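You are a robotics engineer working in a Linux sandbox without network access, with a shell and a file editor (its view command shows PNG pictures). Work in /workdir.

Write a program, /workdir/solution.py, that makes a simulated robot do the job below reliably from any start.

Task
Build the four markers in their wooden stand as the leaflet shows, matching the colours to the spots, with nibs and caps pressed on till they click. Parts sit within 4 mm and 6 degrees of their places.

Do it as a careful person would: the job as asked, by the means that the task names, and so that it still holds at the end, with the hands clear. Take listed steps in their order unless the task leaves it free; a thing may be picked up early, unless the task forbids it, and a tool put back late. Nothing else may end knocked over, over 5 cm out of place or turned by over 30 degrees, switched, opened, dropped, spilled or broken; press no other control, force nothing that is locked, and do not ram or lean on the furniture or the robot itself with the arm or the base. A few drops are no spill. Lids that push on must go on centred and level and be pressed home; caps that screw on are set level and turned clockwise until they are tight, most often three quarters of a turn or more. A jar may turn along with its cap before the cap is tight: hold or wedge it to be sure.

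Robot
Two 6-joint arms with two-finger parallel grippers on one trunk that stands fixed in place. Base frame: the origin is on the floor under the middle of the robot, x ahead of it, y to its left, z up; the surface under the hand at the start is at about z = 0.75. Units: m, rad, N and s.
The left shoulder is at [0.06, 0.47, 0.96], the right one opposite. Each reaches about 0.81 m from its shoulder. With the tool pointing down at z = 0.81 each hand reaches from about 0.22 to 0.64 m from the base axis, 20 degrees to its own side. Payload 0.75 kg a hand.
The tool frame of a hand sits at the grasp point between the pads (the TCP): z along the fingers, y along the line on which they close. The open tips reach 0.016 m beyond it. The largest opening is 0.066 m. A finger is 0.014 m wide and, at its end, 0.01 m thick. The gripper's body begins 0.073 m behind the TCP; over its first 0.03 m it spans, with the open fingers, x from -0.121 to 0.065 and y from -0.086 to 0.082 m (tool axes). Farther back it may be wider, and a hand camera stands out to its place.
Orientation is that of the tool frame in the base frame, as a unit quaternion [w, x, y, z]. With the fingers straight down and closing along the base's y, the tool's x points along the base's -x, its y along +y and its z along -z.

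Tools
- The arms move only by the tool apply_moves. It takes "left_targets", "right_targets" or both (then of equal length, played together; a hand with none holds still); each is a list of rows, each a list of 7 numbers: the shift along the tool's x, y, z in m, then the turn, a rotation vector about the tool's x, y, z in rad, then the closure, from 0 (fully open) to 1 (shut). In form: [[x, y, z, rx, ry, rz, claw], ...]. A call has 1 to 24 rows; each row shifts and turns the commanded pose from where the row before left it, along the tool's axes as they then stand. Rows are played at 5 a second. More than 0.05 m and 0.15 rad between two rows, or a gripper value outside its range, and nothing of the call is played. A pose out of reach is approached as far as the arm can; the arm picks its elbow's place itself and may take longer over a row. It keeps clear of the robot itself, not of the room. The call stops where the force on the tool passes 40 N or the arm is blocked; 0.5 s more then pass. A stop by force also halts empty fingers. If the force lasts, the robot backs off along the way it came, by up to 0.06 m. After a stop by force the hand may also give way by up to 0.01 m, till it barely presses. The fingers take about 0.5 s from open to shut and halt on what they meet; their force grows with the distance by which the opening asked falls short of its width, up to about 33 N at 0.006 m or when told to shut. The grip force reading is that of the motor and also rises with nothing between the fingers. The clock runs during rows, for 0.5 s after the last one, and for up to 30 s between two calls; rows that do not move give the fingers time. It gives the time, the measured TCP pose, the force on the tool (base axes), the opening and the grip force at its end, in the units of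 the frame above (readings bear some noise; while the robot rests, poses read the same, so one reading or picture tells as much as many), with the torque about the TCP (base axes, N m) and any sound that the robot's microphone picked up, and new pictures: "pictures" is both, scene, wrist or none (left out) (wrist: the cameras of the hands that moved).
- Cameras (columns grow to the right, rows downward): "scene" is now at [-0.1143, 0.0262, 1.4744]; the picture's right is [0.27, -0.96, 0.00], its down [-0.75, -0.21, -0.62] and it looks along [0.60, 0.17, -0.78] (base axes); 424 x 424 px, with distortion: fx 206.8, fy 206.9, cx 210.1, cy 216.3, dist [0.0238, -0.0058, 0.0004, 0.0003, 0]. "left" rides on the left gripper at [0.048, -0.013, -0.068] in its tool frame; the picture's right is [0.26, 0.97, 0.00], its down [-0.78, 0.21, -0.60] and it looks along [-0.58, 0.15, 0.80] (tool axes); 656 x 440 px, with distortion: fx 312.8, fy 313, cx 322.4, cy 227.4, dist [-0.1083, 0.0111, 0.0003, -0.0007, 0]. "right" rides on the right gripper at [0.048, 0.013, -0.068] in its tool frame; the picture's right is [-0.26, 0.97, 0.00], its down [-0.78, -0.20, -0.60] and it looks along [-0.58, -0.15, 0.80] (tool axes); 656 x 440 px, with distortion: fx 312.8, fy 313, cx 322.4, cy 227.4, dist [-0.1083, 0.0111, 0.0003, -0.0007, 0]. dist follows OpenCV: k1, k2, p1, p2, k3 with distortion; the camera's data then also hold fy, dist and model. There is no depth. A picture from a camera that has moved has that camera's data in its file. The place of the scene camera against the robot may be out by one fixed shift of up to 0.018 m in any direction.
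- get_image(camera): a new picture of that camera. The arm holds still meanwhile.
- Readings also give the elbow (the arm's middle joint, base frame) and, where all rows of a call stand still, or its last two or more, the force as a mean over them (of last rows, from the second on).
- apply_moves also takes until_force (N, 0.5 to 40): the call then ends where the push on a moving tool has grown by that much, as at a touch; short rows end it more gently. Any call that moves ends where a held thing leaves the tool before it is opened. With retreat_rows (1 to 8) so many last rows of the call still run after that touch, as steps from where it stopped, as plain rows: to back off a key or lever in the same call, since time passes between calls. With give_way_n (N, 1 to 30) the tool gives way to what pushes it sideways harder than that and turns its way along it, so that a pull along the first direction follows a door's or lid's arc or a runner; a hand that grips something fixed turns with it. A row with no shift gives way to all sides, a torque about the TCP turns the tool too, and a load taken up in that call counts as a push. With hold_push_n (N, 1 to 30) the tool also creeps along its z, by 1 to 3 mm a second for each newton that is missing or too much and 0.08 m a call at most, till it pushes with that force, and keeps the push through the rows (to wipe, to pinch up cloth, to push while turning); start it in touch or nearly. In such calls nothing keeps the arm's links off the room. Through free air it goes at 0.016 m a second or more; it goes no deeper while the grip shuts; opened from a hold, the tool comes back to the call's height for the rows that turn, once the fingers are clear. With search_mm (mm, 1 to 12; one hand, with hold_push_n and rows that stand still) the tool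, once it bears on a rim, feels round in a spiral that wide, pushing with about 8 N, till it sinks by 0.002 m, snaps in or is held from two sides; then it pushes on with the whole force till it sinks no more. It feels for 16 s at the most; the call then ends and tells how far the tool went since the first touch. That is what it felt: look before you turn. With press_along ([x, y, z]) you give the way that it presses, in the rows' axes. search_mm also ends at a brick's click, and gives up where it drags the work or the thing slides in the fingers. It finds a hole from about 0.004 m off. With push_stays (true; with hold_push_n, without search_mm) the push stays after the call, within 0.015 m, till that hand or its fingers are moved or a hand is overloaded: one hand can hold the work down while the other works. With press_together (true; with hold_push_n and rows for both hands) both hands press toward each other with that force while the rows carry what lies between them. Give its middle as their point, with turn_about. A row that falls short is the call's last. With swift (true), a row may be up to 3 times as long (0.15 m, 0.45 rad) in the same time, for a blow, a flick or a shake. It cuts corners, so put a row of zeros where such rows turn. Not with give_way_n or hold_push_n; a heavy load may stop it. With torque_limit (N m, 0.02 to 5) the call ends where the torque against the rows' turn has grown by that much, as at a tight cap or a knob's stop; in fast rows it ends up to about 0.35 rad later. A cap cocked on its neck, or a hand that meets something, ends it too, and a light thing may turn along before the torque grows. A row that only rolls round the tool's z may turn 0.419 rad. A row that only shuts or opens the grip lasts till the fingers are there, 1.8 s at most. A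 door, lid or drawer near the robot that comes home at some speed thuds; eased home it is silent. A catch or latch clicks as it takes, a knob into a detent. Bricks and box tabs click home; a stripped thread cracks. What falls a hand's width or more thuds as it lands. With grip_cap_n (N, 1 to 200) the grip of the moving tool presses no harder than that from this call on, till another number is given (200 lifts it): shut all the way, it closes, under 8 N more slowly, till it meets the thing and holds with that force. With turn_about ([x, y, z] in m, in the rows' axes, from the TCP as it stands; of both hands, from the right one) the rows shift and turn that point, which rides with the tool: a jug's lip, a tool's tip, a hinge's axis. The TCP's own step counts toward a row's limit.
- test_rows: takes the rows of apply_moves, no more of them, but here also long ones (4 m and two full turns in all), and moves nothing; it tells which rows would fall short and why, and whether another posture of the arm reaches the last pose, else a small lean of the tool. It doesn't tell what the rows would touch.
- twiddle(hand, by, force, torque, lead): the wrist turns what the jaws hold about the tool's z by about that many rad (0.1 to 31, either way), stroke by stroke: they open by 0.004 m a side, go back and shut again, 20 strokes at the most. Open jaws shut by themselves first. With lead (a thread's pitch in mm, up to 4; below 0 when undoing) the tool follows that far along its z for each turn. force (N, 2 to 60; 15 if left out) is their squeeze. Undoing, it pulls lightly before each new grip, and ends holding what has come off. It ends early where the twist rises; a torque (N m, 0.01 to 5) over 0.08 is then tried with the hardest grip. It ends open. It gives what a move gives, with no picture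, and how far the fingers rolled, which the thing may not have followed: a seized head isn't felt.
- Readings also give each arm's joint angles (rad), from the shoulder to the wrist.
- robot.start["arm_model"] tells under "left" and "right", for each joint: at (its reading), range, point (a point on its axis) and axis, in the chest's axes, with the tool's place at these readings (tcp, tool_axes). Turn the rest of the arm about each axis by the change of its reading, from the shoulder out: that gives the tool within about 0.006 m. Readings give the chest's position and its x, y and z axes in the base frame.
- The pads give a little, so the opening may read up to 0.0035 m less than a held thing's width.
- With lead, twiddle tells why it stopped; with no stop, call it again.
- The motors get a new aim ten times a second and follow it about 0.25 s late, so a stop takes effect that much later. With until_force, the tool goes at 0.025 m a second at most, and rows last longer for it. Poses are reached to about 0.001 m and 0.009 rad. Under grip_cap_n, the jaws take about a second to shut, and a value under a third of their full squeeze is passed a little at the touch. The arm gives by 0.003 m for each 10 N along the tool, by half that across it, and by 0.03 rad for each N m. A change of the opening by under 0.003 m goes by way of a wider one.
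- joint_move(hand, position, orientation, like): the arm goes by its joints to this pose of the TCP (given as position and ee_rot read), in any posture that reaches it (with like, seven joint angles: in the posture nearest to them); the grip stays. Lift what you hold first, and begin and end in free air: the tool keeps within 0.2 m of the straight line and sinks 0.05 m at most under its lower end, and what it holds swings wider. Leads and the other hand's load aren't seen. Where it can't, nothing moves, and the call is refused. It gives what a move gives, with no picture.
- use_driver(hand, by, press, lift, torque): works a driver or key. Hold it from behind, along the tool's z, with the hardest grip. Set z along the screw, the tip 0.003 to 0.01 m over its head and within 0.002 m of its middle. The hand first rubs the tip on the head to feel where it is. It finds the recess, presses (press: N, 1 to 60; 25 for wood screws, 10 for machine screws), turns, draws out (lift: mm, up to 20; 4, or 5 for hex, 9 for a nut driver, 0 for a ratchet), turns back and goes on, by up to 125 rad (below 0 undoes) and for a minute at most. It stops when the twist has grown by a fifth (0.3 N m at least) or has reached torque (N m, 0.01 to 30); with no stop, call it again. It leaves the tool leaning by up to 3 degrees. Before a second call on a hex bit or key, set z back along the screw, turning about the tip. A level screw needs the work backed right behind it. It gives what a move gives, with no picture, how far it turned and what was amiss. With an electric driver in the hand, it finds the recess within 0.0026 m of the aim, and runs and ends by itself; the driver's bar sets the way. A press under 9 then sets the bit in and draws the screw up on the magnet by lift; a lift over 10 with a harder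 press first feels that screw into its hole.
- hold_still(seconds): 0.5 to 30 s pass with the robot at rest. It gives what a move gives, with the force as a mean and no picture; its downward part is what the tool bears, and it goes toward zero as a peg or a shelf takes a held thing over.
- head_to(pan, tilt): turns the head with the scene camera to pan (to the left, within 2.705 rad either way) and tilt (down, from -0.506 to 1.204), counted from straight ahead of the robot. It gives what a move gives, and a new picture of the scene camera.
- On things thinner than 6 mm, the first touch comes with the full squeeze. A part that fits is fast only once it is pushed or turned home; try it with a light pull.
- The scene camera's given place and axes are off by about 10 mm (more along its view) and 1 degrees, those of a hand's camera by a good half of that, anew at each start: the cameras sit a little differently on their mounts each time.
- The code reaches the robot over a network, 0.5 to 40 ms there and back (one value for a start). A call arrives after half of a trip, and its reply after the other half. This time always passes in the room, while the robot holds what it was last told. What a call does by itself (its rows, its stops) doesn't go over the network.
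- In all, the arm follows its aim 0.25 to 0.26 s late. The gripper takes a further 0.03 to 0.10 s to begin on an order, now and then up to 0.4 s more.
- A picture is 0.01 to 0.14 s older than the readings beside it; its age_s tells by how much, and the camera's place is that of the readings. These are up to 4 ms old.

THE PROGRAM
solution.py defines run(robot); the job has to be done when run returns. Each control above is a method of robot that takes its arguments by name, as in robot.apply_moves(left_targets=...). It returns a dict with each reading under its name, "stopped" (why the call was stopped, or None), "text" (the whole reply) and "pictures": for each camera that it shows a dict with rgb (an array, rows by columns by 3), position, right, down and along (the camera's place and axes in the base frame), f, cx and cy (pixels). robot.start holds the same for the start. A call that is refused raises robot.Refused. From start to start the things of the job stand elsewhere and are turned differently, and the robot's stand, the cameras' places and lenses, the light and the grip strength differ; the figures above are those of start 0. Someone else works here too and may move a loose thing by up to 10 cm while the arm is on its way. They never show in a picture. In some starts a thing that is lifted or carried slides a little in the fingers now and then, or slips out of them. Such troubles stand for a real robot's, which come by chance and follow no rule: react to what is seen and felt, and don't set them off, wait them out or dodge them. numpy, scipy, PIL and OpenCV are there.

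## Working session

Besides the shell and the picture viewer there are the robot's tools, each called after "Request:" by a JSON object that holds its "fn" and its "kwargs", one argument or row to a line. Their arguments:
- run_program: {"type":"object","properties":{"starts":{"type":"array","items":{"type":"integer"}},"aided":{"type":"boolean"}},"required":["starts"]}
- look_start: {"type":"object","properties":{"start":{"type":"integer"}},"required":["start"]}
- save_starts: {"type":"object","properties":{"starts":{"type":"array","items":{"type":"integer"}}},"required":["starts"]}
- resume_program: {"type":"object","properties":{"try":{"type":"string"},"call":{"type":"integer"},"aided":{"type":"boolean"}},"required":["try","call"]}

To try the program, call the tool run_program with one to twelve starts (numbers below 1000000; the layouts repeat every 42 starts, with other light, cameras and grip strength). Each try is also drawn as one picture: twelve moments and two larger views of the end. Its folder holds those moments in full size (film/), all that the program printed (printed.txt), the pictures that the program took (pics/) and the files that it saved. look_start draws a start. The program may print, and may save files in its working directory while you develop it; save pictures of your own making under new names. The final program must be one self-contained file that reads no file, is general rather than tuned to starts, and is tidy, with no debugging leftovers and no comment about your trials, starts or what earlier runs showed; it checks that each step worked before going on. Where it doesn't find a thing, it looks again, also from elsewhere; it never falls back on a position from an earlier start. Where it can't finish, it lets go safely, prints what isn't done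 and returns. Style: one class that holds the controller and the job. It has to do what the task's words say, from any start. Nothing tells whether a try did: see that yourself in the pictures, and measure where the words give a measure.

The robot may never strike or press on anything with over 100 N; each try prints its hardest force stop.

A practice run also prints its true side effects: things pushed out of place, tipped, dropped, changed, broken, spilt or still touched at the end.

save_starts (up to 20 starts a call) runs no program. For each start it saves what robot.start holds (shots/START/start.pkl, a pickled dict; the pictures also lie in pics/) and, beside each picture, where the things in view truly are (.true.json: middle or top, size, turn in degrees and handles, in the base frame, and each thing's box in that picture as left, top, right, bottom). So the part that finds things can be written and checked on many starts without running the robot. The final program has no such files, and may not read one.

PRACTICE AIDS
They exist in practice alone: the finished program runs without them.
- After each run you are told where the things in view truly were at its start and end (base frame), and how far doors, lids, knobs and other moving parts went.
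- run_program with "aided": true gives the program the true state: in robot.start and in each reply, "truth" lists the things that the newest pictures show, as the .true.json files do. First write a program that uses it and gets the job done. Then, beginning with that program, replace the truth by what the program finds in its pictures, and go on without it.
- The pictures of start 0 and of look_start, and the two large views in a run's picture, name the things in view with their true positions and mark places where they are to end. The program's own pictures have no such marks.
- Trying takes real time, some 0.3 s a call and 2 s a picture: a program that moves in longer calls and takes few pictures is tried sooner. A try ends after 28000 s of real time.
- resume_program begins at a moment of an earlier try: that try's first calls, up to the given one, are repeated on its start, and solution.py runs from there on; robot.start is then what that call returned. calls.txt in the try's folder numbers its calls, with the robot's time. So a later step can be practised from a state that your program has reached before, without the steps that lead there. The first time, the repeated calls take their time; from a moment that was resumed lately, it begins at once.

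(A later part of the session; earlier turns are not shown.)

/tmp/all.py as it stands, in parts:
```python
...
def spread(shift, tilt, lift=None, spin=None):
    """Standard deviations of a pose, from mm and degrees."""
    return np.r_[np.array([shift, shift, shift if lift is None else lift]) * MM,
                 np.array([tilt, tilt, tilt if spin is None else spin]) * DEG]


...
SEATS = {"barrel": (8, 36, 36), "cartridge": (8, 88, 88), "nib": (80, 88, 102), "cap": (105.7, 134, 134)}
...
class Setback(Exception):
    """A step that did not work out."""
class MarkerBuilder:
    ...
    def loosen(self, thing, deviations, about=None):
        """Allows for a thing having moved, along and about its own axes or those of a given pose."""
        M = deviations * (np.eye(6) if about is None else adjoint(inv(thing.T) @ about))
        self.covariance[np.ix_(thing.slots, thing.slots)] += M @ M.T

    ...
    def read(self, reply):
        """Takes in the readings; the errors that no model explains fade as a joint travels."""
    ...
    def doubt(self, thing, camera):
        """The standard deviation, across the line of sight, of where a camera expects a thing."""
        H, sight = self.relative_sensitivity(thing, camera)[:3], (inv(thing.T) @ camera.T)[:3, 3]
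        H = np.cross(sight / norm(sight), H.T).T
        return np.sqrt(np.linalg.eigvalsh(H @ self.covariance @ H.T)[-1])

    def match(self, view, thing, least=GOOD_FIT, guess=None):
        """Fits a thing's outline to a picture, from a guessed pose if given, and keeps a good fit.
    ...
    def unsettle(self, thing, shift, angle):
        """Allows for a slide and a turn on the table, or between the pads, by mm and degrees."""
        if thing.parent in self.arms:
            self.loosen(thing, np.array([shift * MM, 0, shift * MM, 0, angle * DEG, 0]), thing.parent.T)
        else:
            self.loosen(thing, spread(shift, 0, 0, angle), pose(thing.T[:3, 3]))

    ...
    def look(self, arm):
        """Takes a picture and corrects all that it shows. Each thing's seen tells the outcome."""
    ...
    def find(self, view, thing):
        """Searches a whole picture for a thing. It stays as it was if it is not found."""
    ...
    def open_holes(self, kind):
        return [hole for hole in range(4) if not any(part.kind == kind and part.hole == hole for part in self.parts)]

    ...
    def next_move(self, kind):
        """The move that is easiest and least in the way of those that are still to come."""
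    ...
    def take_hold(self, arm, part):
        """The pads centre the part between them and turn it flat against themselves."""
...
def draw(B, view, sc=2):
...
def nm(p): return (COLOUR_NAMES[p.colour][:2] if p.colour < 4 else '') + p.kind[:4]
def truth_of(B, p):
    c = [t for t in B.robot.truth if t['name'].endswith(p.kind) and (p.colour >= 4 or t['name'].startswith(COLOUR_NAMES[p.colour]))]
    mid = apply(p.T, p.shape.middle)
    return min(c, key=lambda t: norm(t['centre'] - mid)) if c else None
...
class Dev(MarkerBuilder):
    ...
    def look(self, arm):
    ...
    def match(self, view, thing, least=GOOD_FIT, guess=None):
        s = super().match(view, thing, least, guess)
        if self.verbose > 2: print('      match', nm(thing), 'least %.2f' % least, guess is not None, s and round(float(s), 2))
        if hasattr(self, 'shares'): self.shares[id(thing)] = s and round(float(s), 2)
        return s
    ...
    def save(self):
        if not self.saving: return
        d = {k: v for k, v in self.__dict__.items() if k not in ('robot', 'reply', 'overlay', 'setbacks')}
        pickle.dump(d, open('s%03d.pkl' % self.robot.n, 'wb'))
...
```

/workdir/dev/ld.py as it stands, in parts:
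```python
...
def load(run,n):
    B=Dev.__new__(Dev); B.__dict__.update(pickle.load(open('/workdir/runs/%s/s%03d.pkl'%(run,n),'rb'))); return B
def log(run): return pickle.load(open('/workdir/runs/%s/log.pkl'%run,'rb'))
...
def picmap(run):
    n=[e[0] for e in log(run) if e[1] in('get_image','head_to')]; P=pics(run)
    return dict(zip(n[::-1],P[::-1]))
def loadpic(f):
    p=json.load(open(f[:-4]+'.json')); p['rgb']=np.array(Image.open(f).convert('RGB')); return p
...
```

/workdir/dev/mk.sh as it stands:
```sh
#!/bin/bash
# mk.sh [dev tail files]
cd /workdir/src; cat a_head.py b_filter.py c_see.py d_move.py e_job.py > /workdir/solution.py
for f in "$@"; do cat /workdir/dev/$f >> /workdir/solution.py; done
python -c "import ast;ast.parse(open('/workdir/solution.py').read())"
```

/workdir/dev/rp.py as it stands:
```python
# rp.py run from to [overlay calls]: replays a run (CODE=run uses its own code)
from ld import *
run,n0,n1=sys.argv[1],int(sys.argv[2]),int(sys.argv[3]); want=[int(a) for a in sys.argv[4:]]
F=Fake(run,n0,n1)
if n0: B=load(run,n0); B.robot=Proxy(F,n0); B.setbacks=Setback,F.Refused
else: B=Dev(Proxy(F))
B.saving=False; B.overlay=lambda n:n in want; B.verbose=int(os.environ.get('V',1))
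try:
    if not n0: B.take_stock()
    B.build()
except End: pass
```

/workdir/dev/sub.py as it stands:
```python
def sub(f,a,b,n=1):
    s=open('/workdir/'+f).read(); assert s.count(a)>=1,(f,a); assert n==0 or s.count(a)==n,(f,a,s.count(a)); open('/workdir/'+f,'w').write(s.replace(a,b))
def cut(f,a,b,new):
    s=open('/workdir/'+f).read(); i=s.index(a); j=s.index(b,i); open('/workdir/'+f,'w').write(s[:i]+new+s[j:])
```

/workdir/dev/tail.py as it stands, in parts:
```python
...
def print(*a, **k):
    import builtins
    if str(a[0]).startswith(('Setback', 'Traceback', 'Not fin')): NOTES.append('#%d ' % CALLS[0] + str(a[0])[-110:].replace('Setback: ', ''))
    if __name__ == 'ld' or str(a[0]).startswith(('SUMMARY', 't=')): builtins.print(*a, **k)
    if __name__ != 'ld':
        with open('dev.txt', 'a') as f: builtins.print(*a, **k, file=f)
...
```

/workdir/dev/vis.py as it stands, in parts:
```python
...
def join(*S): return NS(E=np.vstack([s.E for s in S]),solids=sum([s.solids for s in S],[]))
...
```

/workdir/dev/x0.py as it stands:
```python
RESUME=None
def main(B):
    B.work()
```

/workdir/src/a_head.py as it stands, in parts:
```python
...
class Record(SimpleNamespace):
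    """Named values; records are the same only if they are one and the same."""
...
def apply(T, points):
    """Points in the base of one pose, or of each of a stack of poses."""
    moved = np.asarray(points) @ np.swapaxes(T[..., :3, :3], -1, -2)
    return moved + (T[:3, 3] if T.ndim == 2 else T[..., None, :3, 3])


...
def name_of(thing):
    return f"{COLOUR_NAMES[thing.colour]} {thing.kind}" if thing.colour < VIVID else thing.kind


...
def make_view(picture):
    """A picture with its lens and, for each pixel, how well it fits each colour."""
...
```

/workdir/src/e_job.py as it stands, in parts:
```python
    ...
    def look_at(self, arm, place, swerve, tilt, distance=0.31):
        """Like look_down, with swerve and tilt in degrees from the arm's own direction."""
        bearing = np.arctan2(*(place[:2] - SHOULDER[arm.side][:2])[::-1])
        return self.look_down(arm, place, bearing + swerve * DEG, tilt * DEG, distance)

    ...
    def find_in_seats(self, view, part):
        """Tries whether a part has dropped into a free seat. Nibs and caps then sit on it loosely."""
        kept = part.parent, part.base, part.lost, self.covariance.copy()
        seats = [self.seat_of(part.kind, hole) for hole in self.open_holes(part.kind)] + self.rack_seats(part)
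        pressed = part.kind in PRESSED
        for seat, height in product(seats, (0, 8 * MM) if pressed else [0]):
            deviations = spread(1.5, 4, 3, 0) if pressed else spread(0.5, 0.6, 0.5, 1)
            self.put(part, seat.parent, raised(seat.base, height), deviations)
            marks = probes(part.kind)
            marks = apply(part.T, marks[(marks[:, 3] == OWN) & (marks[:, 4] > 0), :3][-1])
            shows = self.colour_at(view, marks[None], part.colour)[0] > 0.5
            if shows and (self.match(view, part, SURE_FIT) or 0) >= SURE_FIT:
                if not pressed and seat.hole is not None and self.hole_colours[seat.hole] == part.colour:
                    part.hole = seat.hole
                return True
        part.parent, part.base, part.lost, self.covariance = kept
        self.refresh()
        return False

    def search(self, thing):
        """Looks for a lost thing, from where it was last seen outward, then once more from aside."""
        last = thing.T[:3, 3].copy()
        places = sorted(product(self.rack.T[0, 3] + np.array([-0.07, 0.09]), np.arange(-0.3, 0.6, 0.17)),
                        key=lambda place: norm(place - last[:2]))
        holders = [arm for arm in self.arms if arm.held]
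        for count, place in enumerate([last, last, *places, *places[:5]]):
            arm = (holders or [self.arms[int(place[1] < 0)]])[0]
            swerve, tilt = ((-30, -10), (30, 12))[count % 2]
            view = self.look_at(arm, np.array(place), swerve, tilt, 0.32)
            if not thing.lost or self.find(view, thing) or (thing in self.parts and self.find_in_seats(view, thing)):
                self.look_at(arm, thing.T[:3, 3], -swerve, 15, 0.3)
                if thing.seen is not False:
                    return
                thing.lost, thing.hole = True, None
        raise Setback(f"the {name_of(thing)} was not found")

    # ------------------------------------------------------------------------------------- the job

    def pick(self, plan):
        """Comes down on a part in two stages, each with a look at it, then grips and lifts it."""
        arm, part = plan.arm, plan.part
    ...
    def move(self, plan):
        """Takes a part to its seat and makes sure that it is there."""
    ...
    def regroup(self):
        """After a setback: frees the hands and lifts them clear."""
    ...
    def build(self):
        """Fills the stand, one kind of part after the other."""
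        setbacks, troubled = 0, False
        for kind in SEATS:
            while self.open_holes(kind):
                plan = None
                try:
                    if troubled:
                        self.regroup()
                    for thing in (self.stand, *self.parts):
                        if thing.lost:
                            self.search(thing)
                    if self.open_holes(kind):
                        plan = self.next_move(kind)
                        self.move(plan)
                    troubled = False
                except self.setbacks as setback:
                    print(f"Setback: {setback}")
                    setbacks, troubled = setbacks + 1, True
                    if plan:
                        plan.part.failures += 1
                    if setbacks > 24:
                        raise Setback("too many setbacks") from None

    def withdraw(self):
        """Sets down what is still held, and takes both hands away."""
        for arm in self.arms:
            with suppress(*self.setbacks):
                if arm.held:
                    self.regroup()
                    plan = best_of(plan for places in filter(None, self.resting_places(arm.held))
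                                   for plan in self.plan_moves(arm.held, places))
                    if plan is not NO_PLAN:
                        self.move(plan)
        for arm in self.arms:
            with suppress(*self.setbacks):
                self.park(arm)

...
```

```bash
cd /workdir/dev; export OMP_NUM_THREADS=1 OPENBLAS_NUM_THREADS=1; (timeout 560 python dry.py 1 33 15 27 39 0 14 > /tmp/d1.txt 2>&1 &) ; sleep 2; timeout 550 python dry.py 6 38 41 2 3 4 5 > /tmp/d2.txt 2>&1; sleep 5; cat /tmp/d1.txt /tmp/d2.txt | cut -c1-400
```

```text
1 moves 16 calls 447 rows 1563 30s ['sing 0.07 dq4 0.7 nib z0.97-0.94:line_up/travel']
33 moves 16 calls 468 rows 1782 31s ['sing 0.07 dq4 -1.4 empty z0.92-0.96:pick/travel']
15 moves 16 calls 464 rows 1675 40s []
27 moves 19 calls 522 rows 1793 59s []
39 moves 24 calls 635 rows 2177 116s ['sing 0.05 dq4 -0.7 nib z0.80-0.94:line_up/travel']
6 moves 19 calls 498 rows 1710 47s ['sing 0.04 dq4 -1.4 nib z0.94-0.91:line_up/travel']
38 moves 18 calls 475 rows 1705 45s []
41 moves 17 calls 476 rows 1680 63s []
2 moves 16 calls 414 rows 1401 27s []
3 moves 17 calls 487 rows 1782 29s []
4 moves 17 calls 474 rows 1733 34s []
5 moves 16 calls 440 rows 1503 28s []
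```

```bash
cd /workdir/dev; export OMP_NUM_THREADS=1 OPENBLAS_NUM_THREADS=1; cat /tmp/d1.txt | cut -c1-300; (N=9 timeout 500 python rs.py 021_start43 021_start51 021_start6 022_start128 022_start132 023_start141 023_start164 > /tmp/r1.txt 2>&1 &); sleep 2;  N=9 timeout 500 python rs.py 023_start165 023_start174 027_start207 029_start243 029_start253 029_start261 029_start266 > /tmp/r2.txt 2>&1; sleep 10; cat /tmp/r1.txt /tmp/r2.txt | cut -c1-260
```

```text
1 moves 16 calls 447 rows 1563 30s ['sing 0.07 dq4 0.7 nib z0.97-0.94:line_up/travel']
33 moves 16 calls 468 rows 1782 31s ['sing 0.07 dq4 -1.4 empty z0.92-0.96:pick/travel']
15 moves 16 calls 464 rows 1675 40s []
27 moves 19 calls 522 rows 1793 59s []
39 moves 24 calls 635 rows 2177 116s ['sing 0.05 dq4 -0.7 nib z0.80-0.94:line_up/travel']
0 moves 16 calls 424 rows 1491 24s []
021_start43 r:R-sopgbH l:S-opgb l:- r:R- r:R- r:R- l:S- l:S- l:S- cpu 7
     stan e[1.2 -2.5 -0.1] orbarr e[1.2 -1.2 0.2] pubarr e[0.9 -0.1 0.3] grbarr e[1.1 -1.9 0.4] blbarr e[1.2 -0.9 0.4] orcap e[11.2 -3.1 0.2] sd [5.8 3.9]
021_start51 r:R-sopgbH l:S-opgb l:- r:R- r:R- r:R- l:S- l:S- l:S- cpu 6
     stan e[-9.4 -8.0 -0.1] orbarr e[-4.8 -6.5 0.5] pubarr e[-2.9 -6.0 0.5] grbarr e[-6.1 -6.2 0.6] blbarr e[-3.9 -5.9 0.6] orcap e[-6.4 0.0 0.1] sd [7.8 2.5]
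021_start6 r:R-sopgbH l:RS-opgb l:S- r:RS- l:RS- r:R- r:RS- r:RS- l:RS- cpu 7
     stan e[-0.1 -1.0 -0.3] orbarr e[0.8 -0.7 0.0] pubarr e[1.5 -0.3 -0.2] grbarr e[0.9 -0.8 0.2] blbarr e[1.3 -0.4 0.3] orcap e[-0.9 -1.0 0.3] sd [1.0 0.9]
022_start128 r:R-sopgbH r:R-sopgbH r:R-sopgbH l:S-opgb l:S-opgb l:S-opgb l:S- l:RS- r:RS- cpu 8
     stan e[3.8 -7.1 -0.0] orbarr e[6.7 -5.9 -0.1] pubarr e[7.4 -5.8 -0.0] grbarr e[5.9 -5.6 -0.1] blbarr e[6.9 -6.1 -0.0] orcap e[0.8 -5.3 0.2] sd [1.4 1.1]
022_start132 r:R-sopgbH r:R-sopgbH r:R-sopgbH l:S-opgb l:S-opgb l:S-opgb l:S- l:RS- r:RS- cpu 8
     stan e[0.2 -1.5 -0.1] orbarr e[0.5 -1.2 0.1] pubarr e[0.9 -0.8 -0.0] grbarr e[0.8 -1.3 0.1] blbarr e[1.0 -0.5 -0.0] orcap e[-0.3 -1.7 0.2] sd [1.2 1.3]
023_start141 r:R-sopgbH r:R-sopgbH r:R-sopgbH l:-sopgbH l:S-opgb l:S-opgb l:S-opgb l:S- l:R- cpu 7
     stan e[-1.2 0.7 -0.0] orbarr e[-0.1 0.9 0.0] pubarr e[-0.4 0.9 0.1] grbarr e[-0.6 0.5 0.1] blbarr e[0.1 0.8 -0.0] orcap e[-1.9 2.0 0.1] sd [0.8 0.9]
023_start164 r:R-sopgbH r:R-sopgbH r:R-sopgbH l:S-opgb l:S-opgb l:S-opb l:S- l:S- r:RS- cpu 7
     stan e[13.1 -5.0 -0.1] orbarr e[12.2 -3.7 0.1] pubarr e[11.7 -3.4 0.2] grbarr e[12.8 -4.5 0.4] blbarr e[11.9 -3.2 0.4] orcap e[12.5 -4.5 0.2] sd [1.0 1.2]
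023_start165 r:R-sopgbH r:R-sopgbH r:R-sopgbH l:S-opgb l:S-opgb l:S-opb l:S- l:RS- r:RS- cpu 9
     stan e[7.8 -2.9 -0.1] orbarr e[8.7 -2.2 0.2] pubarr e[9.7 -2.0 0.2] grbarr e[8.3 -2.7 0.4] blbarr e[9.8 -2.3 0.2] orcap e[5.3 -2.5 0.1] sd [1.5 1.1]
023_start174 r:R-sopgbH r:R-sopgbH r:R-sopgbH l:S-opgb l:S-opgb l:S-opgb l:S- l:RS- r:RS- cpu 8
     stan e[0.3 -1.2 -0.1] orbarr e[0.8 -0.9 0.1] pubarr e[1.3 -0.6 -0.1] grbarr e[1.2 -1.0 -0.1] blbarr e[1.3 -0.5 -0.0] orcap e[-0.1 -1.2 0.2] sd [1.3 1.3]
027_start207 r:R-sopgbH r:R-sopgbH r:R-sopgbH l:S-opgb l:S-opgb l:S-pb l:S-pb l:S-pb l:S-pb cpu 6
     stan e[6.6 -3.0 0.0] orbarr e[8.1 -1.7 -0.1] pubarr e[-508.0 -423.0 -731.0] grbarr e[8.3 -2.5 0.1] blbarr e[-507.0 -378.0 -731.0] orcap e[-0.7 3.8 0.1] sd [5.8 8.6]
029_start243 r:R-sopgbH r:R-sopgbH r:R-sopgbH l:S-opgb l:S-opgb l:S-opgb l:S- l:R- r:RS- cpu 8
     stan e[0.5 1.3 -0.1] orbarr e[-2.0 2.4 -0.0] pubarr e[-2.7 2.5 0.2] grbarr e[-1.2 2.2 0.2] blbarr e[-2.0 2.5 0.2] orcap e[4.1 1.1 0.2] sd [0.8 1.1]
029_start253 r:R-sopgbH r:R-sopgbH r:R-sopgbH l:S-opgb l:S-opgb l:S-opb l:S- l:RS- r:RS- cpu 7
     stan e[3.5 0.1 -0.2] orbarr e[1.9 0.7 0.6] pubarr e[1.2 2.0 0.3] grbarr e[2.2 0.8 0.7] blbarr e[1.8 1.4 0.2] orcap e[5.6 -0.3 0.2] sd [0.8 0.7]
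029_start261 r:R-sopgbH r:R-sopgbH r:R-sopgbH l:S-opgb l:S-opgb l:S-opgb l:S- l:RS- r:RS- cpu 7
     stan e[-2.2 -1.4 -0.0] orbarr e[-1.7 -1.2 0.3] pubarr e[-1.6 -0.7 0.2] grbarr e[-2.2 -2.0 0.2] blbarr e[-1.5 -0.5 0.3] orcap e[-3.1 -1.1 0.1] sd [1.0 0.9]
029_start266 r:R-sopgbH r:R-sopgbH r:R-sopgbH l:S-opgb l:S-opgb l:S-opb l:S- l:RS- r:RS- cpu 7
     stan e[1.6 -0.5 -0.2] orbarr e[1.8 -0.1 0.4] pubarr e[2.4 -0.0 0.2] grbarr e[1.9 -0.1 0.7] blbarr e[2.9 0.3 0.2] orcap e[1.1 0.0 0.2] sd [1.0 1.4]
```

```bash
cd /workdir/dev; cat /tmp/d1.txt | tail -1 | cut -c1-300; python - <<'E'
from sub import *
cut('src/e_job.py','    def search(self, thing):','    # ------------------------------------------------------------------------------------- the job','''    def search(self, thing):
        """Looks for a lost thing from where it was last seen outward. A find needs a second view."""
        last = thing.T[:3, 3].copy()
        places = sorted(product(self.rack.T[0, 3] + np.array([-0.07, 0.09]), np.arange(-0.3, 0.6, 0.17)),
                        key=lambda place: norm(place - last[:2]))
        for count, place in enumerate([last, last, *places, *places[:5]]):
            arm = next((arm for arm in self.arms if arm.held), self.arms[int(place[1] < 0)])
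            swerve, tilt = ((-30, -10), (30, 12))[count % 2]
            try:
                view = self.look_at(arm, np.array(place), swerve, tilt, 0.32)
                if not thing.lost or self.find(view, thing) or self.find_in_seats(view, thing):
                    for swerve, tilt in ((-swerve, 15), (0, 0), (swerve, 25)):
                        self.look_at(arm, thing.T[:3, 3], swerve, tilt, 0.28)
                        if thing.seen:
                            return
            except self.setbacks:
                self.regroup()
            thing.lost, thing.hole = True, None
        raise Setback(f"the {name_of(thing)} was not found")

''')
sub('src/e_job.py','''        kept = part.parent, part.base, part.lost, self.covariance.copy()
        seats = [''','''        if part is self.stand:
            return False
        kept = part.parent, part.base, part.lost, self.covariance.copy()
        seats = [''')
cut('src/e_job.py','        setbacks, troubled = 0, False','    def withdraw','''        patience, troubled = 25, False
        for kind in SEATS:
            while self.open_holes(kind):
                plan = None
                try:
                    if troubled:
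                        self.regroup()
                    for thing in (self.stand, *self.parts):
                        if thing.lost:
                            self.search(thing)
                    if self.open_holes(kind):
                        plan = self.next_move(kind)
                        self.move(plan)
                    troubled = False
                except self.setbacks as setback:
                    print(f"Setback: {setback}")
                    patience, troubled = patience - (1 if plan else 7), True
                    if plan:
                        plan.part.failures += 1
                    if patience < 0:
                        raise Setback("there were too many setbacks") from None

''')
E
./mk.sh tail.py x0.py
```

```text
14 moves 20 calls 540 rows 2015 96s []
```

Request:
{"fn": "run_program", "kwargs": {
  "starts": [243,253],
  "aided": true
}}

```text
start 243: the program ran to its end; ended at 1064 s after 760 calls; force stops 0; side effects: none; picture: runs/031_start243/film.png
truly, at the start (base frame, m): marker stand middle [0.287, 0.097, 0.768], turned -110.0 degrees; orange marker barrel middle [0.358, 0.332, 0.775], turned -84.0 degrees; orange ink cartridge middle [0.42, -0.105, 0.802], turned -90.0 degrees; purple marker barrel middle [0.362, 0.425, 0.775], turned -90.0 degrees; purple ink cartridge middle [0.42, -0.205, 0.802], turned -90.0 degrees; green marker barrel middle [0.355, 0.283, 0.775], turned -92.0 degrees; green ink cartridge middle [0.42, -0.055, 0.802], turned -90.0 degrees; blue marker barrel middle [0.362, 0.375, 0.775], turned -90.0 degrees; blue ink cartridge middle [0.42, -0.155, 0.802], turned -90.0 degrees; marker nib middle [0.36, -0.055, 0.797], turned -90.0 degrees; orange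 round cap middle [0.3, -0.205, 0.789], turned -90.0 degrees; marker nib middle [0.36, -0.105, 0.797], turned -90.0 degrees; purple round cap middle [0.3, -0.155, 0.789], turned -90.0 degrees; marker nib middle [0.36, -0.155, 0.797], turned -90.0 degrees; green round cap middle [0.3, -0.105, 0.789], turned -90.0 degrees; marker nib middle [0.36, -0.205, 0.797], turned -90.0 degrees
truly, at the end (base frame, m): marker stand middle [0.29, 0.093, 0.768], turned -111.0 degrees; orange marker barrel middle [0.326, 0.167, 0.802], turned -111.0 degrees; purple marker barrel middle [0.307, 0.116, 0.802], turned 159.0 degrees; green marker barrel middle [0.288, 0.066, 0.802], turned -21.0 degrees; blue marker barrel middle [0.269, 0.015, 0.802], turned -21.0 degrees; marker nib middle [0.288, 0.066, 0.865], turned -156.0 degrees; orange round cap middle [0.326, 0.167, 0.883], turned 54.0 degrees; marker nib middle [0.326, 0.167, 0.865], turned -171.0 degrees; purple round cap middle [0.307, 0.116, 0.883], turned 143.0 degrees; marker nib middle [0.269, 0.015, 0.865], turned 173.0 degrees; green round cap middle [0.288, 0.066, 0.883], turned 69.0 degrees; marker nib middle [0.307, 0.116, 0.865], turned 133.0 degrees; blue round cap middle [0.269, 0.015, 0.883], turned -96.0 degrees; wooden pumpkin middle [0.31, 0.58, 0.775], turned -90.0 degrees; plywood bat middle [0.358, 0.572, 0.772], turned -90.0 degrees; tall tree middle [0.442, 0.566, 0.809], turned -90.0 degrees
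SUMMARY []
t=1064 calls=760 cpu=147

start 253: the program ran to its end; ended at 918 s after 659 calls; force stops 0; side effects: none; picture: runs/031_start253/film.png
truly, at the start (base frame, m): marker stand middle [0.362, 0.208, 0.768], turned 16.0 degrees; orange marker barrel middle [0.312, 0.425, 0.775], turned -90.0 degrees; orange ink cartridge middle [0.37, -0.005, 0.802], turned -90.0 degrees; purple marker barrel middle [0.312, 0.516, 0.775], turned -86.0 degrees; purple ink cartridge middle [0.37, -0.105, 0.802], turned -90.0 degrees; green marker barrel middle [0.312, 0.375, 0.775], turned -90.0 degrees; green ink cartridge middle [0.37, 0.045, 0.802], turned -90.0 degrees; blue marker barrel middle [0.312, 0.475, 0.775], turned -90.0 degrees; blue ink cartridge middle [0.37, -0.055, 0.802], turned -90.0 degrees; marker nib middle [0.31, 0.045, 0.797], turned -90.0 degrees; orange round cap middle [0.25, -0.105, 0.789], turned -90.0 degrees; marker nib middle [0.31, -0.005, 0.797], turned -90.0 degrees; purple round cap middle [0.25, -0.055, 0.789], turned -90.0 degrees; marker nib middle [0.31, -0.055, 0.797], turned -90.0 degrees; green round cap middle [0.25, -0.005, 0.789], turned -90.0 degrees; marker nib middle [0.31, -0.105, 0.797], turned -90.0 degrees
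truly, at the end (base frame, m): marker stand middle [0.363, 0.205, 0.768], turned 16.0 degrees; orange marker barrel middle [0.283, 0.19, 0.802], turned -164.0 degrees; blue marker barrel middle [0.44, 0.235, 0.802], turned -164.0 degrees; marker nib middle [0.283, 0.19, 0.865], turned -134.0 degrees; orange round cap middle [0.283, 0.19, 0.883], turned 150.0 degrees; marker nib middle [0.44, 0.235, 0.865], turned 16.0 degrees; purple round cap middle [0.336, 0.205, 0.883], turned -59.0 degrees; green round cap middle [0.25, -0.005, 0.789], turned -90.0 degrees; marker nib middle [0.387, 0.22, 0.865], turned 90.0 degrees; blue round cap middle [0.44, 0.235, 0.883], turned 61.0 degrees; tall tree middle [0.392, 0.666, 0.809], turned -90.0 degrees; plywood ghost middle [0.35, 0.67, 0.788], turned -90.0 degrees; crimper frame middle [0.283, -0.485, 0.803], turned -90.0 degrees; plywood moon middle [0.434, 0.71, 0.815], turned -90.0 degrees; plywood bat middle [0.308, 0.672, 0.772], turned -90.0 degrees; hand wheel middle [0.24, -0.676, 0.78], turned -131.0 degrees
SUMMARY ['#561 the green cap is not where it was', '#649 no way to bring a cap to its place', '#652 no way to bring a cap to its place', '#654 no way to bring a cap to its place', '#656 no way to bring a cap to its place', '#656 Not finished, as there were too many setbacks. Not in place: green cap.']
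t=918 calls=659 cpu=115
```

```bash
cd /workdir/runs/031_start253; grep -n "MOVE\|Setback\|SEARCH\|FOUND" dev.txt | cut -c1-150; awk '/MOVE #55/,/Not fin/' dev.txt | grep -v "steer" | cut -c1-170 | head -60
```

```text
10:MOVE #42 orbarr left tilt 60 h 75 drop 0 hole 0 merit 1.20 t=48
25:MOVE #81 pubarr left tilt 60 h 75 drop 0 hole 1 merit 1.26 t=103
39:MOVE #120 blbarr left tilt 60 h 52 drop 0 hole 3 merit 1.21 t=157
53:MOVE #161 grbarr left tilt 60 h 52 drop 0 hole 2 merit 1.18 t=218
71:MOVE #208 orcart left tilt 25 h 87 drop 18 hole 0 merit 1.84 t=287
88:MOVE #248 grcart left tilt 25 h 87 drop 18 hole 2 merit 1.84 t=344
106:MOVE #285 blcart left tilt 25 h 87 drop 18 hole 3 merit 1.83 t=391
123:MOVE #319 pucart left tilt 25 h 87 drop 18 hole 1 merit 1.76 t=436
142:MOVE #360 nib left tilt 45 h 26 drop 0 hole 0 merit 0.76 t=488
156:MOVE #394 nib left tilt 55 h 26 drop 0 hole 3 merit 0.73 t=535
172:MOVE #435 nib left tilt 45 h 26 drop 0 hole 1 merit 0.76 t=592
187:MOVE #473 nib left tilt 45 h 26 drop 0 hole 2 merit 0.63 t=645
203:MOVE #517 pucap left tilt 25 h 28 drop 0 hole 1 merit 1.99 t=710
218:MOVE #555 grcap left tilt 25 h 28 drop 0 hole 2 merit 1.97 t=770
220:Setback: the green cap is not where it was
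222:SEARCH #564 grcap
225:FOUND #574 grcap e[4.4 20.8 -20.0] z20 t0 None None
226:MOVE #574 orcap left tilt 25 h 28 drop 0 hole 0 merit 1.97 t=797
241:MOVE #609 blcap left tilt 25 h 28 drop 0 hole 3 merit 1.96 t=844
258:Setback: no way to bring a cap to its place
260:Setback: no way to bring a cap to its place
262:Setback: no way to bring a cap to its place
264:Setback: no way to bring a cap to its place
MOVE #555 grcap left tilt 25 h 28 drop 0 hole 2 merit 1.97 t=770
 #561 look l jump[1.7 2.8 -2.2] RY S? n0 miss ['orcap', 'grcap', 'blcap'] grcap e[3.2 -0.1 0.1] z20 t0 sh0.09 stan e[1.6 0.5 -0.1] z0 t0
Setback: the green cap is not where it was
REGROUP #561
SEARCH #564 grcap
 #570 look r jump[-1.0 -0.0 0.5] RY SY n9 miss [] grcap e[3.3 -0.0 0.1] z20 t0 shNone stan e[1.8 0.5 -0.1] z0 t0
 #574 look r jump[-0.2 -0.3 -0.0] RY SY n11 miss [] grcap e[4.4 20.8 -20.0] z20 t0 sh0.75 stan e[1.9 0.5 -0.1] z0 t0
FOUND #574 grcap e[4.4 20.8 -20.0] z20 t0 None None
MOVE #574 orcap left tilt 25 h 28 drop 0 hole 0 merit 1.97 t=797
 #581 look l jump[0.2 -0.2 0.0] RY S? n1 miss [] orcap e[4.1 0.4 -0.1] z20 t0 sh0.83 stan e[1.9 0.5 -0.1] z0 t0
 #583 look l jump[-0.0 -0.0 0.2] RY S? n1 miss [] orcap e[4.0 0.3 -0.1] z20 t0 sh0.86 stan e[1.9 0.5 -0.1] z0 t0
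 #587 look l jump[0.2 -0.3 0.3] RY S? n1 miss [] orcap e[3.6 -0.1 -0.6] z52 t0 sh0.82 stan e[1.9 0.5 -0.1] z0 t0
 #595 look l jump[0.3 -0.5 -0.5] RY SY n4 miss [] orcap e[2.7 -1.2 -0.1] z182 t1 sh0.76 stan e[1.9 0.7 -0.1] z0 t0
 #596 look r jump[-0.3 0.2 0.1] RY SY n10 miss [] orcap e[2.0 -1.1 -0.3] z182 t1 sh0.86 stan e[2.0 0.5 -0.1] z0 t0
 #598 look l jump[0.0 0.1 -0.1] RY SY n5 miss [] orcap e[2.5 -0.9 -0.4] z161 t1 sh0.74 stan e[1.9 0.6 -0.1] z0 t0
 #599 look r jump[1.0 -0.5 -0.5] RY SY n10 miss [] orcap e[2.2 -0.9 -0.3] z161 t1 sh0.88 stan e[1.9 0.5 -0.1] z0 t0
 #601 look r jump[-0.0 -0.0 -0.2] RY SY n10 miss [] orcap e[1.5 -0.3 0.1] z151 t1 sh0.88 stan e[1.9 0.5 -0.1] z0 t0
  LOWER #601 est miss [-1.0 -0.1]
   #604 None ['heard: snap']
 #609 look r jump[-0.0 0.1 -0.1] RY SY n10 miss [] orcap e[2.3 -0.5 -0.3] z114 t0 sh0.87 stan e[1.9 0.0 -0.1] z0 t0
MOVE #609 blcap left tilt 25 h 28 drop 0 hole 3 merit 1.96 t=844
 #615 look l jump[-0.0 0.3 -0.7] RY SY n1 miss ['grcap'] blcap ? sh0.8 stan e[2.1 0.3 -0.1] z0 t0
 #617 look l jump[-0.0 -0.2 0.4] RY S? n1 miss ['grcap'] blcap ? sh0.81 stan e[2.1 0.3 -0.1] z0 t0
 #621 look l jump[0.4 0.2 -0.2] RY SY n1 miss ['grcap'] blcap ? sh0.74 stan e[2.1 0.4 -0.1] z0 t0
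 #629 look l jump[-0.3 -0.8 0.1] R? SY n2 miss [] blcap ? sh0.64 stan e[2.1 0.5 -0.1] z0 t0
 #630 look r jump[-0.1 -0.2 -0.3] R? SY n6 miss [] blcap ? sh0.85 stan e[2.1 0.6 -0.1] z0 t0
 #632 look l jump[0.4 -0.2 0.4] R? SY n3 miss [] blcap ? sh0.61 stan e[2.1 0.6 -0.1] z0 t0
 #633 look r jump[-0.0 0.1 0.2] R? SY n6 miss [] blcap ? sh0.88 stan e[2.1 0.6 -0.1] z0 t0
 #635 look r jump[-0.1 -0.1 -0.3] R? SY n6 miss [] blcap ? sh0.83 stan e[2.1 0.7 -0.1] z0 t0
 #638 look r jump[-0.0 0.1 0.0] R? SY n6 miss [] blcap ? sh0.8 stan e[2.1 0.7 -0.1] z0 t0
 #641 look r jump[0.3 -0.3 -0.1] R? SY n6 miss [] blcap ? sh0.74 stan e[2.1 0.7 -0.1] z0 t0
  LOWER #641 est miss [-0.3 0.2]
   #644 None ['heard: snap']
 #649 look r jump[-0.0 0.0 -0.1] R? SY n6 miss [] blcap ? sh0.83 stan e[2.4 0.4 -0.1] z0 t0
Setback: no way to bring a cap to its place
REGROUP #649
Setback: no way to bring a cap to its place
REGROUP #652
Setback: no way to bring a cap to its place
REGROUP #654
Setback: no way to bring a cap to its place
Not finished, as there were too many setbacks. Not in place: green cap.
```

```bash
cd /workdir/dev; V=3 python rp.py 031_start253 555 574 561 570 574 2>&1 | grep -v "steer" | cut -c1-150 | head -70; cd ..; cat mont.py | head -20; python mont.py /tmp/m.jpg 2 0.5 0 /tmp/o561.jpg /tmp/o570.jpg /tmp/o574.jpg
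```

```text
MOVE #555 grcap left tilt 25 h 28 drop 0 hole 2 merit 1.97 t=0
      match rack least 0.50 False 0.88
      match stan least 0.50 False None
      match orbarr least 0.50 False None
      match pubarr least 0.50 False None
      match grbarr least 0.50 False None
      match blbarr least 0.50 False None
      match orcap least 0.50 False 0.1
      match pucap least 0.50 False None
      match grcap least 0.50 False 0.09
      match blcap least 0.50 False 0.08
      match nib least 0.50 False None
      match nib least 0.50 False None
      match nib least 0.50 False None
      match nib least 0.50 False None
      match pucart least 0.50 False None
      match blcart least 0.50 False None
      match orcart least 0.50 False None
      match grcart least 0.50 False None
 #561 look l jump[1.7 2.8 -2.2] RY S? n0 miss ['orcap', 'grcap', 'blcap'] grcap e[3.2 -0.1 0.1] z20 t0 sh0.09 stan e[1.6 0.5 -0.1] z0 t0
Setback: the green cap is not where it was
REGROUP #561
SEARCH #564 grcap
      match rack least 0.50 False 0.84
      match stan least 0.50 False 0.84
      match orbarr least 0.50 False None
      match pubarr least 0.50 False 0.61
      match grbarr least 0.50 False 0.74
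      match blbarr least 0.50 False 0.65
      match orcap least 0.50 False 0.86
      match pucap least 0.50 False 0.83
      match blcap least 0.50 False 0.81
      match nib least 0.50 False 0.78
      match nib least 0.50 False 0.7
      match nib least 0.50 False 0.84
      match nib least 0.50 False None
      match pucart least 0.50 False None
      match blcart least 0.50 False None
      match orcart least 0.50 False None
      match grcart least 0.50 False None
 #570 look r jump[-1.0 -0.0 0.5] RY SY n9 miss [] grcap e[3.3 -0.0 0.1] z20 t0 shNone stan e[1.8 0.5 -0.1] z0 t0
      match grcap least inf True None
      match grcap least inf True None
      match grcap least inf True 0.86
      match grcap least inf True 0.86
      match grcap least 0.53 True 0.86
      match rack least 0.50 False 0.78
      match stan least 0.50 False 0.86
      match orbarr least 0.50 False 0.75
      match pubarr least 0.50 False 0.69
      match grbarr least 0.50 False 0.78
      match orcap least 0.50 False 0.52
      match pucap least 0.50 False 0.81
      match grcap least 0.50 False 0.06
      match grcap least 0.55 False 0.75
      match blcap least 0.50 False 0.85
      match nib least 0.50 False 0.82
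      match nib least 0.50 False 0.85
      match nib least 0.50 False 0.81
      match nib least 0.50 False 0.85
      match pucart least 0.50 False None
      match orcart least 0.50 False None
      match grcart least 0.50 False None
 #574 look r jump[-0.2 -0.3 -0.0] RY SY n11 miss [] grcap e[4.4 20.8 -20.0] z20 t0 sh0.75 stan e[1.9 0.5 -0.1] z0 t0
FOUND #574 grcap e[4.4 20.8 -20.0] z20 t0 None None
MOVE #574 orcap left tilt 25 h 28 drop 0 hole 0 merit 1.97 t=797
import sys
from PIL import Image, ImageDraw
# usage: mont.py out cols scale rot files...
out,cols,sc,rot=sys.argv[1],int(sys.argv[2]),float(sys.argv[3]),int(sys.argv[4])
ims=[]
for f in sys.argv[5:]:
    im=Image.open(f).convert('RGB')
    if rot: im=im.rotate(rot,expand=True)
    im=im.resize((int(im.width*sc),int(im.height*sc)),Image.LANCZOS)
    ImageDraw.Draw(im).text((3,3),f.split('/')[-1],fill=(255,0,0))
    ims.append(im)
w=max(i.width for i in ims);h=max(i.height for i in ims)
W=Image.new('RGB',(w*cols,h*((len(ims)+cols-1)//cols)))
for i,im in enumerate(ims): W.paste(im,((i%cols)*w,(i//cols)*h))
W.save(out)
```

View /tmp/m.jpg

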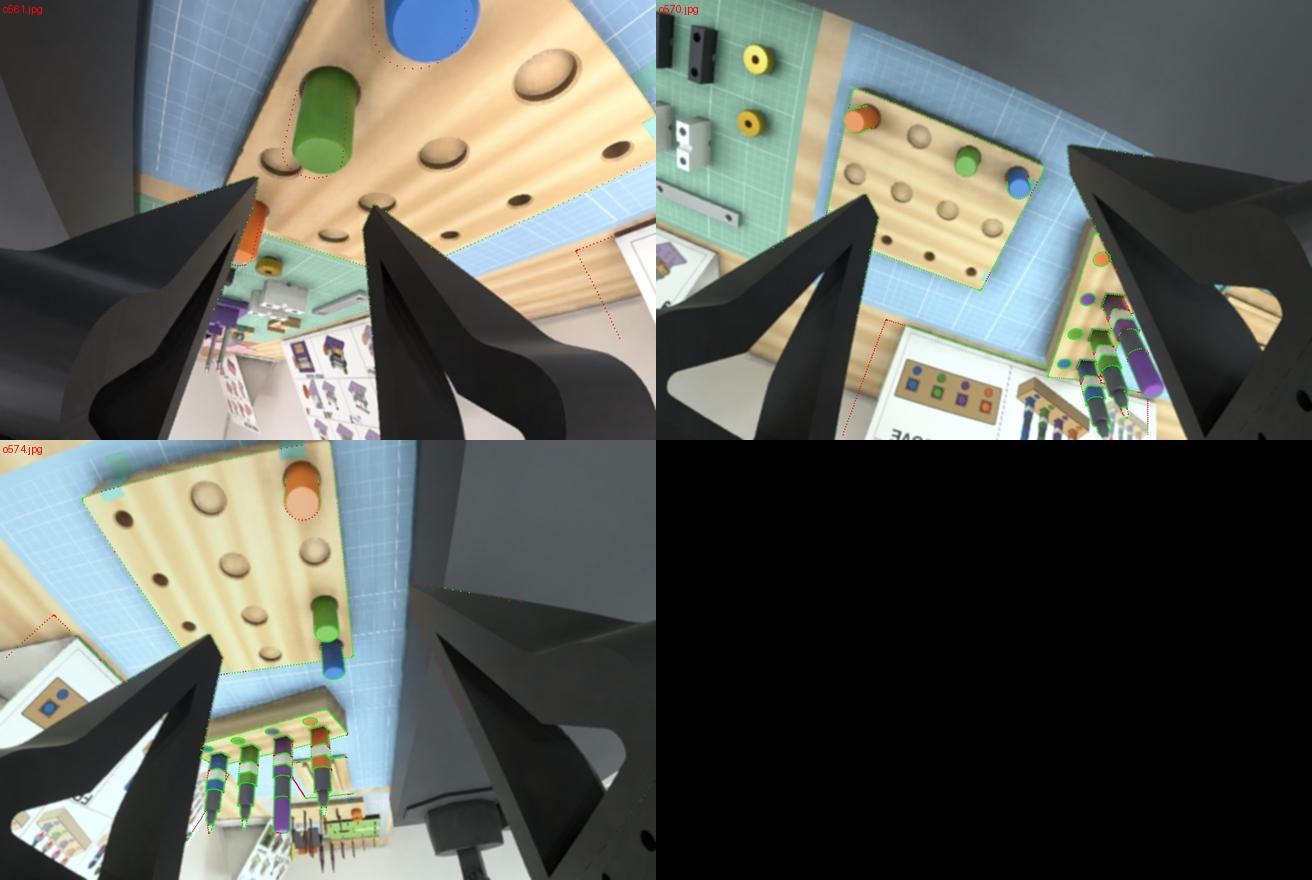

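```bash
cd /workdir/dev; cat > /tmp/t.py <<'E'
import sys; sys.path.insert(0,'/workdir/dev')
from ld import *
run='031_start253'
B=load(run,555); B.verbose=0; B.overlay=None; PM=picmap(run)
for n,nm_,kw,m in log(run):
    if nm_=='refused' or not 555<n<=561: continue
    if nm_!='get_image': B.read(m); continue
    arm=B.arms[0]; v=make_view(loadpic(PM[n])); v.camera=arm.camera
    cv2.imwrite('/tmp/a.jpg',draw(B,v)[...,::-1])
    print(B.doubt(B.rack,arm.camera), [B.doubt(p,arm.camera) for p in B.parts[4:8]])
    import ld
    fe=ld.find_edges
    def spy(view,edges,reach): print('reach',reach,len(edges.points)); fe(view,edges,reach)
    ld.find_edges=spy
    print(B.match(v,B.rack))
    ld.find_edges=fe
    cv2.imwrite('/tmp/b.jpg',draw(B,v)[...,::-1])
E
python /tmp/t.py; cd ..; python - <<'E'
from PIL import Image
a=Image.open('/tmp/a.jpg').crop((350,0,1312,620)); b=Image.open('/tmp/b.jpg').crop((350,0,1312,620))
W=Image.new('RGB',(962,1240)); W.paste(a,(0,0)); W.paste(b,(0,620)); W.save('/tmp/m.jpg')
E
```

```text
0.0012533063103261348 [np.float64(0.001304359532614753), np.float64(0.0008733085442806354), np.float64(0.0011177553855457657), np.float64(0.0009918523449307995)]
reach 13 183
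reach 7 75
reach 4 76
reach 4 76
0.876222666091025
```

View /tmp/m.jpg

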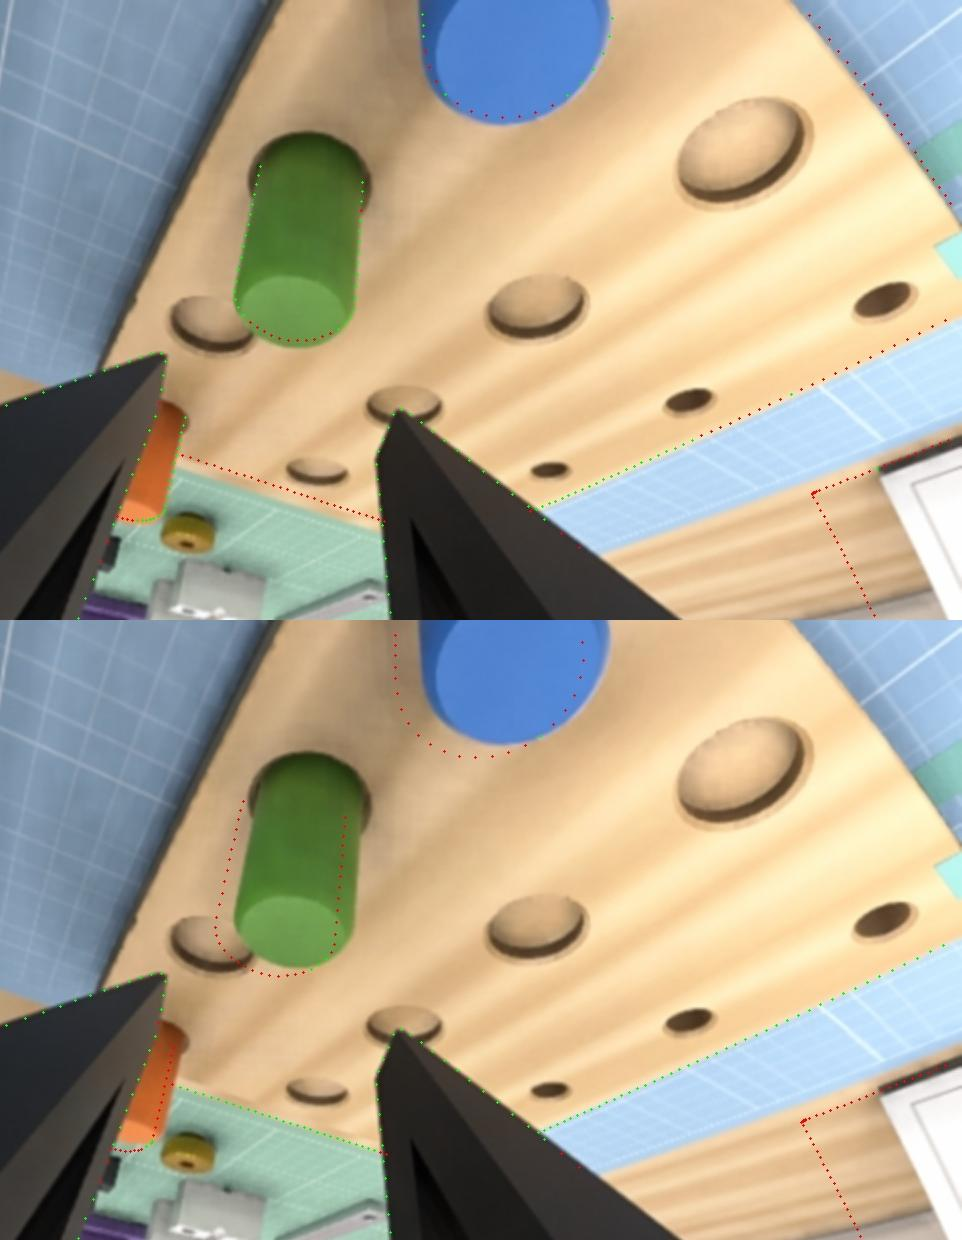

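```bash
cd /workdir/dev; cat ph.py; ls -d ../runs/02[3-9]* ../runs/03*; for r in ../runs/02[3-9]* ../runs/03*; do echo -n "$(ls $r/s*.pkl 2>/dev/null| wc -l) "; done
```

```text
# passive replay of each move; with P=deg the believed in-hand pose is pivoted before one look
from ld import *
import copy
P=float(os.environ.get('P',0)); SL=float(os.environ.get('SL',0)); rng=np.random.default_rng(1)
for run in sys.argv[1:]:
    L=[e for e in log(run) if e[1]!='refused']; PM=picmap(run)
    S=sorted(int(f[-7:-4]) for f in glob.glob('/workdir/runs/%s/s[0-9][0-9][0-9].pkl'%run))
    for n0,n1 in list(zip(S,S[1:]+[9999]))[:int(os.environ.get('M',99))]:
        B=load(run,n0); B.verbose=0; B.overlay=None
        if not hasattr(B,'job'): continue
        plan=B.job; part,arm=plan.part,plan.arm; out=[]; k=0
        for n,name,kw,m in L:
            if not n0<n<=n1: continue
            if name=='get_image':
                B.robot=Record(n=n,truth=m['truth'],get_image=lambda camera:{'pictures':{camera:loadpic(PM[n])}})
                cam=B.arms[kw['camera']=='right']
                if not arm.held: B.look(cam); continue
                B.unsettle(part,*((float(os.environ.get('U',.3)),.4) if cam is not arm else (.3,.4)))
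                B0=B
                if P or SL:
                    robot=B.robot; B.robot=None; B=copy.deepcopy(B0); B.robot=B0.robot=robot; B0.look(cam)
                    p=B.job.part; p.base=motion([SL*MM*rng.normal()/1.4,0,SL*MM*rng.normal()/1.4,0,P*DEG*rng.choice([-1,1]),0])@p.base; B.refresh()
                p=B.job.part; b0=p.base.copy(); B.look(B.arms[kw['camera']=='right'])
                d=step_between(part.base if B is not B0 else b0,p.base)
                out.append('%s%s%.0f/%.0f'%('h' if cam is arm else 'o','?YN'[(p.seen is not None)+(p.seen is False)],norm(d[:3])*1000,norm(d[3:])/DEG))
                B=B0; continue
            B.read(m); rows=kw.get(arm.side+'_targets')
            if rows and rows[-1][6]==1 and not arm.held and part.hole is None: B.take_hold(arm,part)
            if rows and rows[-1][6]<1 and arm.held: break
        print(run[4:],n0,nm(part),' '.join(out),flush=True)
../runs/023_start141
../runs/023_start164
../runs/023_start165
../runs/023_start174
../runs/024_start174
../runs/025_start174
../runs/026_start174
../runs/027_start141
../runs/027_start207
../runs/028_start141
../runs/029_start243
../runs/029_start253
../runs/029_start261
../runs/029_start266
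../runs/030_start174
../runs/031_start243
../runs/031_start253
39 18 25 19 0 0 0 30 24 0 28 37 16 20 0 19 20 
```

```bash
cd /workdir/dev; cat > pf.py <<'E'
# passive replay of every logged move: counts misses, mean share, and the error part-to-stand before lowering
from ld import *
tot=[]
for run in sys.argv[1:]:
    L=[e for e in log(run) if e[1]!='refused']; PM=picmap(run); out=[]; sh=[]; rel=[]; pk=[]; looks=0
    S=sorted(int(f[-7:-4]) for f in glob.glob('/workdir/runs/%s/s[0-9][0-9][0-9].pkl'%run))
    moves=[int(l.split()[1][1:]) for l in open('/workdir/runs/%s/dev.txt'%run) if l.startswith('MOVE')] if os.path.exists('/workdir/runs/%s/dev.txt'%run) else S
    for n0,n1 in zip(S,S[1:]+[9999]):
        if n0 not in moves: continue
        B=load(run,n0); B.verbose=0; B.overlay=None; B.saving=False
        if not hasattr(B,'job'): continue
        plan=B.job; part,arm=plan.part,plan.arm; e=None; ep=None
        for n,name,kw,m in L:
            if not n0<n<=n1: continue
            if name=='get_image':
                B.robot=Record(n=n,truth=m['truth'],get_image=lambda camera:{'pictures':{camera:loadpic(PM[n])}})
                cam=B.arms[kw['camera']=='right']
                if arm.held:
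                    B.unsettle(part,.3,.4)
                    if cam is not arm: B.loosen(part,spread(0,0,lift=4))
                B.look(cam); looks+=1
                sh+=[B.shares[id(p)] for p in B.parts if B.shares.get(id(p)) is not None]
                bad=[nm(p) for p in B.parts+[B.stand,B.rack] if p.seen is False]
                if bad: out.append('#%d:%s'%(n,','.join(bad)))
                t,s=truth_of(B,part),truth_of(B,B.stand)
                if arm.held and t and s and cam is not arm: e=(apply(part.T,part.shape.middle)-t['centre'])-(apply(B.stand.T,B.stand.shape.middle)-s['centre'])
                continue
            B.read(m); rows=kw.get(arm.side+'_targets')
            if rows and rows[-1][6]==1 and not arm.held and part.hole is None: B.take_hold(arm,part)
            if rows and rows[-1][6]<1 and arm.held: break
        if e is not None: rel.append(norm(e[:2])*1000)
    print(run[:3]+run[9:],'looks',looks,'share %.3f low %d'%(np.mean(sh),np.sum(np.array(sh)<.5)),'rel %.2f max %.1f'%(np.mean(rel),np.max(rel)),' '.join(out),flush=True)
E
export OMP_NUM_THREADS=1 OPENBLAS_NUM_THREADS=1
cat > pfall.sh <<'E'
#!/bin/bash
cd /workdir/dev; export OMP_NUM_THREADS=1 OPENBLAS_NUM_THREADS=1
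python pf.py 023_start164 023_start165 023_start174 027_start141 027_start207 > /tmp/p1_$1.txt 2>&1 &
sleep 3; python pf.py 029_start261 029_start266 031_start243 031_start253 > /tmp/p2_$1.txt 2>&1; wait; cat /tmp/p1_$1.txt /tmp/p2_$1.txt | cut -c1-330
E
chmod +x pfall.sh; time ./pfall.sh old
```

```text
023164 looks 149 share 0.735 low 28 rel 1.11 max 2.0 #63:pucart #176:orbarr #270:grcart #461:pubarr #566:grbarr
023165 looks 205 share 0.760 low 14 rel 0.92 max 2.1 #139:orcart #579:orbarr #587:orbarr
023174 looks 156 share 0.727 low 26 rel 0.87 max 1.9 #101:pubarr #174:orbarr,pubarr #310:grbarr #516:blbarr #593:orbarr
027141 looks 185 share 0.757 low 22 rel 1.10 max 3.2 #275:nib #278:nib #280:nib #283:nib #296:nib #299:nib #301:nib #357:pubarr #652:orbarr #678:nib #688:nib #691:nib
027207 looks 194 share 0.745 low 23 rel 1.35 max 2.6 #154:blcart #420:nib #727:grcap #778:blbarr,nib
029261 looks 129 share 0.742 low 22 rel 0.77 max 1.2 #181:blcart #613:orbarr
029266 looks 166 share 0.741 low 23 rel 0.92 max 2.4 #191:pubarr #340:pubarr #434:blbarr #522:orbarr
031243 looks 155 share 0.760 low 20 rel 1.27 max 4.6 #145:pubarr #295:pubarr #669:pubarr #695:rack
031253 looks 133 share 0.746 low 22 rel 0.87 max 1.8 #64:grcart #457:nib #561:orcap,grcap,blcap #615:grcap #617:grcap #621:grcap
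real	5m57.786s
user	9m30.451s
sys	0m21.787s
```

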